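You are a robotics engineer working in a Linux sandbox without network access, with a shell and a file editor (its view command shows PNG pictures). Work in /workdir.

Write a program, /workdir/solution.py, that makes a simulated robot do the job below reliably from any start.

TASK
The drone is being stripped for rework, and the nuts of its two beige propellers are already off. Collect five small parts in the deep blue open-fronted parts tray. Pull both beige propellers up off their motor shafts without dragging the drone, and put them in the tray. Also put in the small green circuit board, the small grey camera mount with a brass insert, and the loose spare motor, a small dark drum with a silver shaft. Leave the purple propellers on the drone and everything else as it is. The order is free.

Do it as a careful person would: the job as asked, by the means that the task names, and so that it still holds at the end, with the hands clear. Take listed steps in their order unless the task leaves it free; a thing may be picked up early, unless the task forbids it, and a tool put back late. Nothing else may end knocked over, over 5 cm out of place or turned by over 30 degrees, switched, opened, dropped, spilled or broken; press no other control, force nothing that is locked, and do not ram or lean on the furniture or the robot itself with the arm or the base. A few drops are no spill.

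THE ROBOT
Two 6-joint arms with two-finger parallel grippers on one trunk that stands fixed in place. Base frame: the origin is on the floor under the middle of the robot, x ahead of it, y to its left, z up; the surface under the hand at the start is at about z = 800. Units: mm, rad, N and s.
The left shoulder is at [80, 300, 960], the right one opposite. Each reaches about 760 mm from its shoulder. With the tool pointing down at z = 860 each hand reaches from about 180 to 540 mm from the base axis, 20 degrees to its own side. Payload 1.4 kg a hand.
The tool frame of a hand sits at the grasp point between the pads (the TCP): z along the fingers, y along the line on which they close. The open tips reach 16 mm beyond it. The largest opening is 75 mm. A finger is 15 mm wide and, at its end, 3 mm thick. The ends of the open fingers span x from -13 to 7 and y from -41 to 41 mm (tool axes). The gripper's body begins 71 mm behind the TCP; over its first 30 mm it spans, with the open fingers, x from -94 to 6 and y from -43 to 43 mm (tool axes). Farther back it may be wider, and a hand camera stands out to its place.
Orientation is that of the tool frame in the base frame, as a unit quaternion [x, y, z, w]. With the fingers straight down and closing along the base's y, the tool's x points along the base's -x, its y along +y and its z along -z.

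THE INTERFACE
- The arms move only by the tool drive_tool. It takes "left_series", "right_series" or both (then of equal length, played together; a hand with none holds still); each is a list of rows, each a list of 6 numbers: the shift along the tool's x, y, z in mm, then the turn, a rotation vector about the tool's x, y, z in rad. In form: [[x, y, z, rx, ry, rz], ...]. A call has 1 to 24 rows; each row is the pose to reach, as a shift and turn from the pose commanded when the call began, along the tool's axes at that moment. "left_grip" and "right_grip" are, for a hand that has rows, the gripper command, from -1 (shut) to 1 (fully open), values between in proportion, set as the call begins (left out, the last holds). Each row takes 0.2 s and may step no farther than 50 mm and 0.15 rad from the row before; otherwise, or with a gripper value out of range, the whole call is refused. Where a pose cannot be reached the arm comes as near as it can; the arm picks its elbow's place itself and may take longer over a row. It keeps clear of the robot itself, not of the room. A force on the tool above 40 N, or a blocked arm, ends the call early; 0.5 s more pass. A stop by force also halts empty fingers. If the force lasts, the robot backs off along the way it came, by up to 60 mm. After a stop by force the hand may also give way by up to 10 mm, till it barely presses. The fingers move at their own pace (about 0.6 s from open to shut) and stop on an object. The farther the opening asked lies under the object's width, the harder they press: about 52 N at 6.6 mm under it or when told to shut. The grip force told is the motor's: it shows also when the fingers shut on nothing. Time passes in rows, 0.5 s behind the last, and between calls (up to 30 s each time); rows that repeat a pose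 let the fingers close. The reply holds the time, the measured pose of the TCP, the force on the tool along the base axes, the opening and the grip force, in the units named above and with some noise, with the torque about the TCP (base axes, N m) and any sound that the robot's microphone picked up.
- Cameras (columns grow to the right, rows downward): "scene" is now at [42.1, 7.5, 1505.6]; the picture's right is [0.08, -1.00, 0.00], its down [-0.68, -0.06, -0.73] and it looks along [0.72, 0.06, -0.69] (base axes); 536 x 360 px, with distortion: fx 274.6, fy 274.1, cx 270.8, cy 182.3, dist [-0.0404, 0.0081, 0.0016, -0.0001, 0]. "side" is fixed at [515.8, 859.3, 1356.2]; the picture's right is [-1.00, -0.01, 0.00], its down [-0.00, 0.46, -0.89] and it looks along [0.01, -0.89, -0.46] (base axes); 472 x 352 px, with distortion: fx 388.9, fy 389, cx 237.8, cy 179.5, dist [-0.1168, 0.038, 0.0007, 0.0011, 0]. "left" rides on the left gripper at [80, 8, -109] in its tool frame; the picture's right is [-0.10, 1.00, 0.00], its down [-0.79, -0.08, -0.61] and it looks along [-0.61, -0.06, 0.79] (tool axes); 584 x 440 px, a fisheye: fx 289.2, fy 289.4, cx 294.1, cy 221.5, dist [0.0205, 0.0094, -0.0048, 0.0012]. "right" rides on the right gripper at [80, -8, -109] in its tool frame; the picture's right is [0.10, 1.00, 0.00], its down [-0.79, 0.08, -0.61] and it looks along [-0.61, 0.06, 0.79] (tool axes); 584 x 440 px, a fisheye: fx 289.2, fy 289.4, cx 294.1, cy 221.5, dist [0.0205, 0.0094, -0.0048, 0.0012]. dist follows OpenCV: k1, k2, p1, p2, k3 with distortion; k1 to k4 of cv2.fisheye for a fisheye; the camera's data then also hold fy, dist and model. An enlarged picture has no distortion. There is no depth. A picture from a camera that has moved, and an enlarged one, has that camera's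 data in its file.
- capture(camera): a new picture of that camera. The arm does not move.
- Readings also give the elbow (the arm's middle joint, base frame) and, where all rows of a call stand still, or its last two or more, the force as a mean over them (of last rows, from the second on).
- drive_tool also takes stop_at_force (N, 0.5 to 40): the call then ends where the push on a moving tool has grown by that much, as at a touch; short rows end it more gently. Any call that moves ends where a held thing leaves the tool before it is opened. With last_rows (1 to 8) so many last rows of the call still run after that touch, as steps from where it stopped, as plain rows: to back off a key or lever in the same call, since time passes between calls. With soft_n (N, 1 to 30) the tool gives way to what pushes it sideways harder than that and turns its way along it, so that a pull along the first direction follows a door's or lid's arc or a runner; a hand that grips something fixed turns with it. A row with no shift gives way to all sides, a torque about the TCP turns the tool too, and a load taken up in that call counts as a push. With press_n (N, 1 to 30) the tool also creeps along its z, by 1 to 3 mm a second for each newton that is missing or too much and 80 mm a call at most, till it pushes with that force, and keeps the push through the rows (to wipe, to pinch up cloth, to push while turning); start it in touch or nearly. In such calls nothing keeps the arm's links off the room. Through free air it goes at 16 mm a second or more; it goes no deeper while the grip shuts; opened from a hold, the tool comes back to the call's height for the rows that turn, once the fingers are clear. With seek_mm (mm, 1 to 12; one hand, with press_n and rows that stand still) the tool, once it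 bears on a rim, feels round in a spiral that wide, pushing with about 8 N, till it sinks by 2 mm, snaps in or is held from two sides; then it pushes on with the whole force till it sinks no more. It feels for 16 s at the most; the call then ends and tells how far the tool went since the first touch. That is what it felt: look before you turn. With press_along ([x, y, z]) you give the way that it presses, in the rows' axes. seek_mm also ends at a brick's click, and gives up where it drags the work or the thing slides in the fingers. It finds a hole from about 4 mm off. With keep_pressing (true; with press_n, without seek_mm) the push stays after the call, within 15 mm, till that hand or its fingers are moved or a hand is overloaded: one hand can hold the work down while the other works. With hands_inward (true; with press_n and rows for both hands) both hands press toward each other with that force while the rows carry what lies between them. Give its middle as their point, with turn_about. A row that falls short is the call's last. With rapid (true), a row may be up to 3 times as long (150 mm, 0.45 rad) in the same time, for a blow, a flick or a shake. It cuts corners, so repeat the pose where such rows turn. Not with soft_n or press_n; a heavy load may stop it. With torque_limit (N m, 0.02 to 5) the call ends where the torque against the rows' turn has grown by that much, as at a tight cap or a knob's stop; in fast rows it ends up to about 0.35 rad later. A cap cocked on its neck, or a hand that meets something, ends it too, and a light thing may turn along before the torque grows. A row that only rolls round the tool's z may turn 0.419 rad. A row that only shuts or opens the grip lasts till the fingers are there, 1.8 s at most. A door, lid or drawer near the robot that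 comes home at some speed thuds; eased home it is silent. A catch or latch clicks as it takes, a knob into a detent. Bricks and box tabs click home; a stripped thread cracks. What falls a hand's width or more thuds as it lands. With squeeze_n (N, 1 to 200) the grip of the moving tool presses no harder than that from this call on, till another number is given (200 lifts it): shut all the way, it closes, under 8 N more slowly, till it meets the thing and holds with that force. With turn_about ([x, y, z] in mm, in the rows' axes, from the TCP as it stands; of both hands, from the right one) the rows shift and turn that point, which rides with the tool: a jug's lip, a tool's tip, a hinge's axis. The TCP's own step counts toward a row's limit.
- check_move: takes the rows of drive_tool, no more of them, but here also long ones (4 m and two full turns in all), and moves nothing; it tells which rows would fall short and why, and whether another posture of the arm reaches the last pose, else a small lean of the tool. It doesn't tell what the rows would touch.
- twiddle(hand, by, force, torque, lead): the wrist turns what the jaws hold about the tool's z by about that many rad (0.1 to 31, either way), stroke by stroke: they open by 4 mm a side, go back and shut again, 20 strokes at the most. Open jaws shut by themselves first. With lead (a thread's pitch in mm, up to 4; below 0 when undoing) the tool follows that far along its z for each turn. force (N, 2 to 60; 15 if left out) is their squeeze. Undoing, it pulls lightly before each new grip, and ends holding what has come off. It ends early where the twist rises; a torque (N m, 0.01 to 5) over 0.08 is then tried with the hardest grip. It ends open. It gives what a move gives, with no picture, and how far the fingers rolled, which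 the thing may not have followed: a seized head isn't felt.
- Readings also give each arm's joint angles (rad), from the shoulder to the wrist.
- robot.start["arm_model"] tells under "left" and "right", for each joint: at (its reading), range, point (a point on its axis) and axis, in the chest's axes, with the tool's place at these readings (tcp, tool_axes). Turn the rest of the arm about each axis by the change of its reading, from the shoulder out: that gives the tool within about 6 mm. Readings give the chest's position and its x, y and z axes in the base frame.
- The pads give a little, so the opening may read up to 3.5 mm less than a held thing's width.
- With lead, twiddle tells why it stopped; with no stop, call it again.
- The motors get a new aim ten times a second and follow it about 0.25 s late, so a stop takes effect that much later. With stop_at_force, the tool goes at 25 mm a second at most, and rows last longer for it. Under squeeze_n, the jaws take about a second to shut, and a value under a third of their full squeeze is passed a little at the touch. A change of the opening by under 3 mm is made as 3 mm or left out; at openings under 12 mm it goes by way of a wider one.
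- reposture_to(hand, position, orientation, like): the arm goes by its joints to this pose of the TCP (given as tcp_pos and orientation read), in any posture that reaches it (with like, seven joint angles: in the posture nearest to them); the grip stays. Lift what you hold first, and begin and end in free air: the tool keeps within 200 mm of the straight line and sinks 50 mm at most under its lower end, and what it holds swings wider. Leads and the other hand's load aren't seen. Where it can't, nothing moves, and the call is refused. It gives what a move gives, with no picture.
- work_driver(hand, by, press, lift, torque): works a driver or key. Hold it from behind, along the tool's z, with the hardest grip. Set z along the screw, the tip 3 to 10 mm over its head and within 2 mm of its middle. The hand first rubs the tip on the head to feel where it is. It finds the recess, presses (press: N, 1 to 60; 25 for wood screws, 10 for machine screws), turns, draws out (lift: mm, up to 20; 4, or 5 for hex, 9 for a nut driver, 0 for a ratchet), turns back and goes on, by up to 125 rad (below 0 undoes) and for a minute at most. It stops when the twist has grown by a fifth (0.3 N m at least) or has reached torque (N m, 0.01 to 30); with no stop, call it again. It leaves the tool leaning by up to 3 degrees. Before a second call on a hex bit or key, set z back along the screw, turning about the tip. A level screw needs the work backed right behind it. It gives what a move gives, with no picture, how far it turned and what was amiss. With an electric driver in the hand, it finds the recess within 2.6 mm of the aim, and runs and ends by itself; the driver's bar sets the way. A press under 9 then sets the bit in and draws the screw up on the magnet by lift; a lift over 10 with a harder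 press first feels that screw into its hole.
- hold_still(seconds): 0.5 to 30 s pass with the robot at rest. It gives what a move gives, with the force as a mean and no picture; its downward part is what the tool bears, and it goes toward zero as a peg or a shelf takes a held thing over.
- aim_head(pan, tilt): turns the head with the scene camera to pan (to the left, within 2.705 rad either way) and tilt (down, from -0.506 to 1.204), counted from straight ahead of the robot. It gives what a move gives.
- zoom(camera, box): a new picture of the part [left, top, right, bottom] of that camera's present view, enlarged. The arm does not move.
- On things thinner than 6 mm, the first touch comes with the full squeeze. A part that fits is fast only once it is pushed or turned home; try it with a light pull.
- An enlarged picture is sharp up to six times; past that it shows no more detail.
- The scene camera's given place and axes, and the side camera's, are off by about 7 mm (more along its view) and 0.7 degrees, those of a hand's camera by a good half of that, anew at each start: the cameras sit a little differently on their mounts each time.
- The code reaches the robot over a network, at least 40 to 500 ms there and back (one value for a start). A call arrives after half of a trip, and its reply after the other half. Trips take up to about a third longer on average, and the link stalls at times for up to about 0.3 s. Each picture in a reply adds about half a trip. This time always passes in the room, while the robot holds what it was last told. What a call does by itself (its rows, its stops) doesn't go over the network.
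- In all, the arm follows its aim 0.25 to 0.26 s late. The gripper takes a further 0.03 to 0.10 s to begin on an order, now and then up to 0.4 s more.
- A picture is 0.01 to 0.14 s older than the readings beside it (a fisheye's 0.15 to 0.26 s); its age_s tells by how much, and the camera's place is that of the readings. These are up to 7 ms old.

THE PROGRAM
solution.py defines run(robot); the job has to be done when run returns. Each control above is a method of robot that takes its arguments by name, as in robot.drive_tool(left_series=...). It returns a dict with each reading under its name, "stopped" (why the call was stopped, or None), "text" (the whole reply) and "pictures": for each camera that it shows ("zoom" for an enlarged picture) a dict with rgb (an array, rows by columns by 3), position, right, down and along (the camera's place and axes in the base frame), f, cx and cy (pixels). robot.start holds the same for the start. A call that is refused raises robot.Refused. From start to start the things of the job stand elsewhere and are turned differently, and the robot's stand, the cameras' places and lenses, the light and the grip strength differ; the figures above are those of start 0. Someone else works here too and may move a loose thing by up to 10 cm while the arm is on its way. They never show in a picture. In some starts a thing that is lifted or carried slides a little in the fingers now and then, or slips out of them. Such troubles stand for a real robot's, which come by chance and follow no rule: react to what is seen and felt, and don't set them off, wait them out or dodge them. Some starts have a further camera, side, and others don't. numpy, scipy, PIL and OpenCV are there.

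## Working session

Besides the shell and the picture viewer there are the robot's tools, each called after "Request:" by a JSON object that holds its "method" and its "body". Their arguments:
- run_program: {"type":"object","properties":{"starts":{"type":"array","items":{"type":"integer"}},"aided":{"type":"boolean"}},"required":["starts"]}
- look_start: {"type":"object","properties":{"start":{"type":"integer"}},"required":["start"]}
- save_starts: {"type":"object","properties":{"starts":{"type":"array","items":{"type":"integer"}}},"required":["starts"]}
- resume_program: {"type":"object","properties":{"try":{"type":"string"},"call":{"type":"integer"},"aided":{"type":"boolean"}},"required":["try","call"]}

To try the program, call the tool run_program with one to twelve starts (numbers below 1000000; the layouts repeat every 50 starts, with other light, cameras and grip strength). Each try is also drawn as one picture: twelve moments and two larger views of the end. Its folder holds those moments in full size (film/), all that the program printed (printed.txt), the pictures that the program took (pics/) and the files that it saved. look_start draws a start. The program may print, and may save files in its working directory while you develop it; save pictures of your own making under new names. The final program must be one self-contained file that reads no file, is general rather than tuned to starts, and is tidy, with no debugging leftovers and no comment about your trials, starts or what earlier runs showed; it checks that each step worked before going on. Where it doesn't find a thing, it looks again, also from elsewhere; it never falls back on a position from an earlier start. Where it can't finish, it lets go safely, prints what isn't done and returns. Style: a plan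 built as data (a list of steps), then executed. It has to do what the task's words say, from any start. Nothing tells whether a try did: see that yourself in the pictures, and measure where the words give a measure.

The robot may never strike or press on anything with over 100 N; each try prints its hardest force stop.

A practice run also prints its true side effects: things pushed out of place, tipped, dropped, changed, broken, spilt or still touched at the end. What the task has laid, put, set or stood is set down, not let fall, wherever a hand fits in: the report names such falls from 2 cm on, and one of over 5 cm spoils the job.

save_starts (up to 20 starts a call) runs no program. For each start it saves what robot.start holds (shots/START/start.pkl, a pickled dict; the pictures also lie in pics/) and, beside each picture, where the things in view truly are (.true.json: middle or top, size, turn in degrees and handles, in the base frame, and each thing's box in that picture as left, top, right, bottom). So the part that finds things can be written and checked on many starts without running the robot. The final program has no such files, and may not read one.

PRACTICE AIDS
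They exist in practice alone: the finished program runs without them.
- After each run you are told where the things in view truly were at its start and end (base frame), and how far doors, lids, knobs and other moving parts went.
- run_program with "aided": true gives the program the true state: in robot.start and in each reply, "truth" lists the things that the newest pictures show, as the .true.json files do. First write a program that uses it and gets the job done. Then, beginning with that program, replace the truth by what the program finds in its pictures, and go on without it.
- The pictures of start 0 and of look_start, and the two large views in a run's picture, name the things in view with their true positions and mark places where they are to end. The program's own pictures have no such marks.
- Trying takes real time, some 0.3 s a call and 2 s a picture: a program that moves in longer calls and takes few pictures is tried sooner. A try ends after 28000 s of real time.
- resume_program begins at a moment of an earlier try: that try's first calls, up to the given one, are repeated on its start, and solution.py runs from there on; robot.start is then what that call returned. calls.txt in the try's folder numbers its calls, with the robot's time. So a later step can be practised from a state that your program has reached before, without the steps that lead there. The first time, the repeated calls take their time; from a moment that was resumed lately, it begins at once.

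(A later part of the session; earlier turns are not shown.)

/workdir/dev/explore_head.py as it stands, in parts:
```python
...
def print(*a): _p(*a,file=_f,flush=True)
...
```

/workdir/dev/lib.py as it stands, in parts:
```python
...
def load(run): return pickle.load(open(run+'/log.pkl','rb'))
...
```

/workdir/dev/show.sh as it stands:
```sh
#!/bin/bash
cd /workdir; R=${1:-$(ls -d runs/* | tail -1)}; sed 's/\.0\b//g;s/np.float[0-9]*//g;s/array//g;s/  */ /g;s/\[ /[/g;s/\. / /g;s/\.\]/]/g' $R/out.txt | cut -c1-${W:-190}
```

```bash
cd /workdir && ls runs | tr '\n' ' '; cat dev/g_face.py | head -30; for r in $(grep -l "pop" runs/*/out.txt runs/*/printed.txt 2>/dev/null); do echo == $r; grep -B7 -A3 "pop" $r | sed 's/\.0\b//g;s/np.float[0-9]*//g;s/array//g;s/  */ /g' | cut -c1-170 | head -24; done | head -110
```

```text
003_start0 004_start0 005_start15 005_start20 005_start3 006_start0 007_start0 008_start0 009_start0 010_start0 010_start12 011_start0 011_start12 012_start1 012_start13 012_start16 012_start19 012_start21 012_start25 012_start26 012_start7 013_start0 013_start2 014_start2 015_start2 016_start2 016_start26 017_start2 018_start2 019_start2 020_start2 021_start2 022_start2 023_start2 SQ=40;RR=42
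def AXIS(a,b): return b if a.side=='right' else np.cross(b,UP)
def BACK(G): return -G.R[:,2]*35
def final(a,G,H):
    a.push_by(G.p-H.p,4);dbg('settle',a.settle(G,2))
def grasp(a,prop,az,bl):
    h=1 if a.side=='left' else -1;al=rad(22);best=None
    for b in prop.yaw+THIRDS:
        cd=-heading(b+h*np.pi/2)*np.cos(al)-UP*np.sin(al);n=np.cross(cd,heading(b))
        for psi in rad(np.arange(-30,61,10)):
            for s in(1,-1):
                z=np.cos(psi)*cd-np.sin(psi)*heading(b);y=s*n;R=np.array([np.cross(y,z),y,z]).T
                G=Pose(prop.p+heading(b)*RR+UP*1.5-R@[-1,0,4],R);r=a.as_read(G)
                c=arm_clearance(a,r,Room([[0,0,0,1,1,0]]),24)
                if a.slack(r)>.1 and c>12:
                    sc=min(c,30)-abs(psi)*10+20*min(a.slack(r),.4)
                    if best is None or sc>best[0]: best=(sc,G,np.degrees([b,psi]),s,c)
    dbg(best[2:])
    return best[1],20
== runs/007_start0/out.txt
[68] slack 0.2576869478326534 [-0.4 1.2 0.7 0.5 -0. 0.8]
[71] fix [-2.9 1.8 5.2 -0.5 -0.4 0. ]
[75] fix [-0.5 4.6 -4.2 0.1 0.3 -0.1]
[81] settle 0.5629017977866493
[82] fix [2. 0.6 0.3 1.3 1.1 0.5]
[84] settle 0.7097683939661663
[93] settle 2.0486866024902093 [-1.8 1.4 -1.7] [([716, 68, 842], -90, 0), ([684, -112, 842], -166, 0), ([769, -22, 853], 117, 0), ([847, 74, 842], -90, 0)]
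[97] TEXT heard: pop
[97] closed 3.8 13.7 [ 0.4 -0.5 8.7] [-7.3 2.3 -1.6] [([716, 66, 842], -91, 11), ([685, -114, 843], -165, 0), ([769, -23, 853], 117, 0), ([847, 74, 842], -90, 0)]
[101] lift 1 [-0.2 -0.1 0.8] [-8.7 3.8 -0.9] 3.8 [([716, 66, 843], -91, 11), ([685, -114, 844], -165, 1), ([769, -23, 854], 117, 1), ([847, 74, 842], -90, 1)]
[102] lift 2 [-0.7 0.1 3.6] [-8.2 3.5 -1.2] 3.8 [([715, 66, 845], -91, 12), ([686, -114, 846], -165, 2), ([769, -23, 855], 117, 2), ([847, 74, 842], -89, 2)]
== runs/009_start0/out.txt
[40] lift 2 [ 0.4 -0.1 0.8] [-3. -0.7 1. ] 1.7 [(703, -125, 842, -100, 0), (775, -20, 853, 119, 0)]
[41] lift 3 [ 0.3 -0. 1. ] [-1.8 -0.7 0.3] 1.7 [(703, -125, 842, -100, 0), (775, -20, 853, 119, 0)]
[42] lift 4 [ 0.3 -0. 1.3] [ 1.8 1.2 -1.7] 1.7 [(703, -125, 842, -100, 0), (775, -20, 853, 119, 0)]
[43] lift 5 [-0.1 0.1 1.5] [ 1. 0.8 -1.6] 1.7 [(703, -125, 842, -100, 0), (774, -20, 853, 118, 0)]
[44] lift 6 [-0.9 0.5 1.7] [ 4.5 1.1 -2.3] 1.7 [(702, -124, 842, -100, 0), (774, -20, 853, 118, 0)]
[45] lift 7 [-1.7 0.8 1.7] [ 5.2 0.8 -3.4] 1.7 [(701, -124, 842, -99, 0), (773, -20, 853, 118, 0)]
[46] lift 8 [-2.5 1.2 1.8] [ 4.3 0.9 -3.3] 1.7 [(700, -123, 842, -99, 0), (773, -20, 853, 118, 0)]
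[50] TEXT heard: pop
[50] up 1.7 [(642, -140, 908, -101, 4), (739, -36, 854, 110, 0)]
[51] Traceback (most recent call last):
 File "solution.py", line 690, in run
== runs/011_start0/out.txt
[44] rock 7 [-3.2 0.6 5.6] [ 0.2 -21.8 0.7] [-10.7 -3.8 8.5] [ 3.8 10.5 5. ] 0.9 [(691, -124, 846, -96, 22), (751, -18, 882, 118, 21)]
[45] TEXT the right forearm leant on something, up to 21 N
[45] rock 8 [-0.3 1.4 11.3] [ -0.7 -23.8 0.9] [-13.6 -4.8 12.3] [1.7 1.9 1.1] 0.9 [(694, -122, 851, -96, 24), (750, -14, 888, 119, 24)]
[46] TEXT the right forearm leant on something, up to 35 N
[46] rock 9 [ 4.3 3.2 22.4] [ -1.8 -26.5 1. ] [-15.4 -5.4 18.1] [-1.3 3. -0.2] 0.6 [(698, -121, 863, -96, 28), (748, -9, 896, 121, 27)]
[47] STOPPED stopped in row 1 (right hand): the arm was blocked (forearm on something outside); the commanded pose is now the measured one
[47] TEXT the right forearm leant on something, up to 39 N
[47] TEXT heard: pop
[47] TEXT hardest press of base, trunk or arm so far: 34 N
[47] TEXT stops so far: 1
[47] TEXT stopped in row 1 (right hand): the arm was blocked (forearm on something outside); the commanded pose is now the measured one
== runs/015_start2/out.txt
[142] at [ 1.5 0.4 1.2 -0.1 0. 0. ] T[646, -124, 842, -90, 0] T[719, -22, 853, 116, 0]
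[143] shut 0.8 [ 1.2 0.4 -0.9 -0.2 0.6 0. ] T[646, -124, 842, -89, 0] T[719, -22, 853, 116, 0]
[144] lift [ 0.1 -0.2 0.5 0. -0. -0. ] [0.1 0. 0. ] 0.8 T[646, -124, 842, -89, 0] T[719, -22, 853, 116, 0]
[145] lift [ 0.1 0.1 0.5 -0. 0. 0. ] [ 0.2 0. -0.1] 0.8 T[646, -124, 842, -89, 0] T[719, -22, 853, 116, 0]
[146] lift [ 0.3 0.1 0.8 -0.1 0.3 -0. ] [ 0.2 0.1 -0.1] 0.8 T[647, -124, 842, -89, 0] T[719, -22, 853, 116, 0]
[147] lift [ 0.2 0.2 1.5 -0.2 0.6 -0.1] [ 0.1 0. -0.1] 0.8 T[646, -124, 842, -89, 0] T[719, -22, 853, 116, 0]
[148] lift [-0.5 -0.5 1.7 -0.2 1. -0.1] [ 0.1 0. -0.1] 0.8 T[646, -124, 842, -89, 0] T[718, -22, 853, 116, 0]
[149] TEXT heard: pop
[149] lift [ 0.1 0.1 9. -0.1 0.8 0. ] [ 0.2 0. -0.1] 0.6 T[646, -124, 850, -89, 2] T[718, -22, 853, 116, 0]
[150] lift [ 0. 0.1 10.4 -0.3 0.7 -0. ] [ 0.2 0. -0.1] 0.6 T[646, -124, 851, -89, 2] T[718, -22, 853, 116, 0]
[151] lift [ 0.5 0.1 15.5 -0.1 0.5 -0.1] [ 0.2 0. -0.1] 0.8 T[647, -124, 856, -89, 2] T[718, -22, 853, 116, 0]
== runs/016_start2/out.txt
[150] lift [ 0.1 0.1 1.4 0. 0.2 -0.1] [ 0.1 0. -0. ] 0.6 T[647, -124, 842, -90, 0] T[719, -22, 853, 116, 0]
[151] lift [-0.7 -0.3 1.5 -0.1 0.9 -0.2] [ 0.1 0. -0. ] 0.6 T[646, -125, 842, -90, 0] T[719, -22, 853, 116, 0]
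[152] lift [-1.5 -0. 2.1 -0.2 1.6 -0.2] [ 0.1 0. -0. ] 0.6 T[645, -124, 842, -90, 0] T[718, -23, 853, 116, 0]
[153] lift [-1.7 -1. 2.9 -0.2 1.6 -0.4] [ 0.1 0. -0. ] 0.6 T[645, -124, 843, -90, 0] T[718, -23, 853, 116, 0]
[154] lift [-1.9 -0.9 3.4 -0.3 1.7 -0.3] [ 0.2 0. -0. ] 0.6 T[645, -124, 843, -90, 0] T[718, -23, 854, 116, 0]
[155] lift [-3. 0.1 3.7 -0.5 1.7 -0.2] [ 0.2 0. -0. ] 0.6 T[644, -124, 844, -90, 1] T[718, -23, 854, 116, 0]
[156] lift [-3.2 -0.2 4.7 -0.6 1.8 -0.2] [ 0.1 0.1 -0. ] 0.6 T[643, -124, 844, -90, 1] T[717, -23, 854, 115, 1]
[157] TEXT heard: pop
[157] lift [-2.3 -0.3 10.3 -0.7 0.9 -0. ] [ 0.3 -0.1 0.1] 0.6 T[644, -124, 850, -90, 1] T[718, -23, 853, 115, 0]
[158] lift [-1.8 -0. 16.6 -0.6 0.5 -0. ] [ 0.4 -0.1 0. ] 0.6 T[644, -124, 856, -90, 1] T[718, -23, 853, 116, 0]
[159] lift [-0.2 -0.2 25.8 -0. -0.2 0.1] [ 0.4 -0.1 0. ] 0.6 T[646, -123, 866, -90, 1] T[718, -23, 853, 116, 0]
== runs/023_start2/out.txt
[57] fix right [-1.6 1.4 0.1 0.1 -0.2 0.1] 347
[60] fix right [-0.9 -0.1 0.6 0.1 -0.3 0.1] 216
[63] holding [ 0.7 0.7 -3.3 0.7 -0.3 0.1] T[718, -23, 853, 116, 0]
[63] blade left [-30.8 32.2 6.6] pitch 26 -1
[65] fix left [-2.1 -2. -1.1 -0.1 -0.1 -0.3] 267
[68] fix left [-0.4 -1.5 0.4 0.2 -0. -0.1] 119
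[71] at [-0.8 0.5 -1.8 -0.1 -0.1 0.1] T[667, 70, 842, -85, 0] T[719, -22, 853, 116, 0]
[72] TEXT heard: pop
[72] shut 0.6 [ 0.8 0.9 0.5 -0.1 -0.4 0.3] T[668, 70, 841, -83, 5] T[719, -22, 853, 116, 0]
[73] lift [0.1 0.2 0.5 0.1 0.2 0. ] [ 0.1 0.1 -0. ] 0.6 T[668, 70, 841, -83, 6] T[719, -22, 853, 116, 0]
[74] lift [-0.1 0.5 0.8 0.2 0.3 -0. ] [ 0.1 0.2 -0.1] 0.6 T[668, 70, 841, -84, 6] T[719, -22, 853, 116, 0]
```

```bash
cd /workdir && python3 - <<'EOF'
exec(open('dev/lib.py').read())
st,log=load('runs/023_start2')
for i in list(range(55,64))+[71,72,80,85,86,87,123]:
    n,kw,o=log[i]
    if n=='drive_tool': print(i,o['clock'],o['right_gripper_width'],o['right_grasp_force'],o['right_force'],o['left_gripper_width'],o['left_grasp_force'],o['left_force'],o.get('heard'))
EOF
cat runs/023_start2/calls.txt | awk 'NR>186' | head -64 | cut -c1-90 | tr '\n' '|' | cut -c1-3000
```

```text
55 408.9 0.0 45.2 [-4.9, -2.4, 0.2] 24.9 0.0 [0.3, 0.1, 0.2] None
57 411.1 0.0 44.7 [-10.2, -3.7, -0.3] 24.9 0.0 [0.5, 0.2, -0.1] None
58 412.4 0.0 44.8 [1.5, 0.4, 2.0] 24.9 0.1 [0.4, -0.5, -1.2] None
60 414.5 0.0 44.6 [1.0, -0.9, 1.8] 24.9 0.0 [0.8, -0.1, 0.7] None
61 415.8 0.0 44.2 [0.1, -0.3, 2.6] 24.9 0.0 [0.5, 0.1, -0.5] None
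62 418.1 0.0 44.1 [-4.4, -1.6, 6.6] 24.9 0.0 [0.4, -0.9, 0.5] None
63 423.7 0.0 44.9 [-5.1, -2.6, 6.9] 19.9 0.0 [-2.0, 1.4, 1.3] None
71 435.6 0.0 44.9 [-5.3, -1.4, 6.7] 0.6 57.8 [-5.0, 3.0, 1.3] pop
72 436.8 0.0 44.3 [-3.8, -1.9, 5.9] 0.6 58.7 [-3.6, 1.3, 0.6] None
80 446.9 0.0 44.3 [-4.8, -2.4, 5.2] 0.6 58.0 [1.2, -0.5, -1.9] None
85 453.8 0.0 44.4 [-1.6, -1.4, 0.2] 0.6 57.9 [-0.1, 0.3, -2.4] None
86 455.2 0.0 44.3 [3.0, -0.3, -2.9] 0.6 58.0 [0.1, 1.0, -2.6] None
87 457.1 0.0 44.9 [-1.1, -0.6, -3.0] 0.6 57.7 [-0.1, 1.8, -1.8] None
123 528.6 0.0 44.7 [-0.6, 0.3, 0.0] 0.0 33.7 [1.1, -0.2, 1.0] thud
187 312.3 s drive_tool|188 312.8 s capture|189 314.8 s drive_tool|190 316.4 s drive_tool|191 316.7 s capture|192 318.8 s drive_tool|193 319.9 s drive_tool|194 321.0 s drive_tool|195 322.1 s drive_tool|196 323.3 s drive_tool|197 323.6 s capture|198 324.1 s zoom|199 324.7 s zoom|200 326.5 s drive_tool|201 328.2 s drive_tool|202 333.5 s drive_tool|203 339.2 s drive_tool|204 339.5 s capture|205 342.0 s drive_tool|206 343.3 s drive_tool|207 343.6 s capture|208 345.8 s drive_tool|209 347.2 s drive_tool|210 349.1 s drive_tool|211 353.0 s drive_tool|212 354.3 s drive_tool|213 356.1 s drive_tool|214 357.6 s drive_tool|215 363.9 s drive_tool|216 364.2 s capture|217 366.3 s drive_tool|218 367.4 s drive_tool|219 368.8 s drive_tool|220 370.2 s drive_tool|221 371.7 s drive_tool|222 372.9 s drive_tool|223 374.2 s drive_tool|224 375.7 s drive_tool|225 377.9 s drive_tool|226 379.1 s drive_tool|227 380.7 s drive_tool|228 382.2 s drive_tool|229 383.6 s drive_tool|230 385.1 s drive_tool|231 390.5 s drive_tool|232 390.9 s capture|233 391.7 s zoom|234 392.4 s zoom|235 393.3 s zoom|236 393.9 s zoom|237 394.6 s zoom|238 395.4 s zoom|239 396.1 s zoom|240 396.8 s zoom|241 404.1 s zoom|242 408.9 s drive_tool|243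 409.2 s capture|244 411.1 s drive_tool|245 412.4 s drive_tool|246 412.7 s capture|247 414.5 s drive_tool|248 415.8 s drive_tool|249 418.1 s drive_tool|250 423.7 s drive_tool|
```

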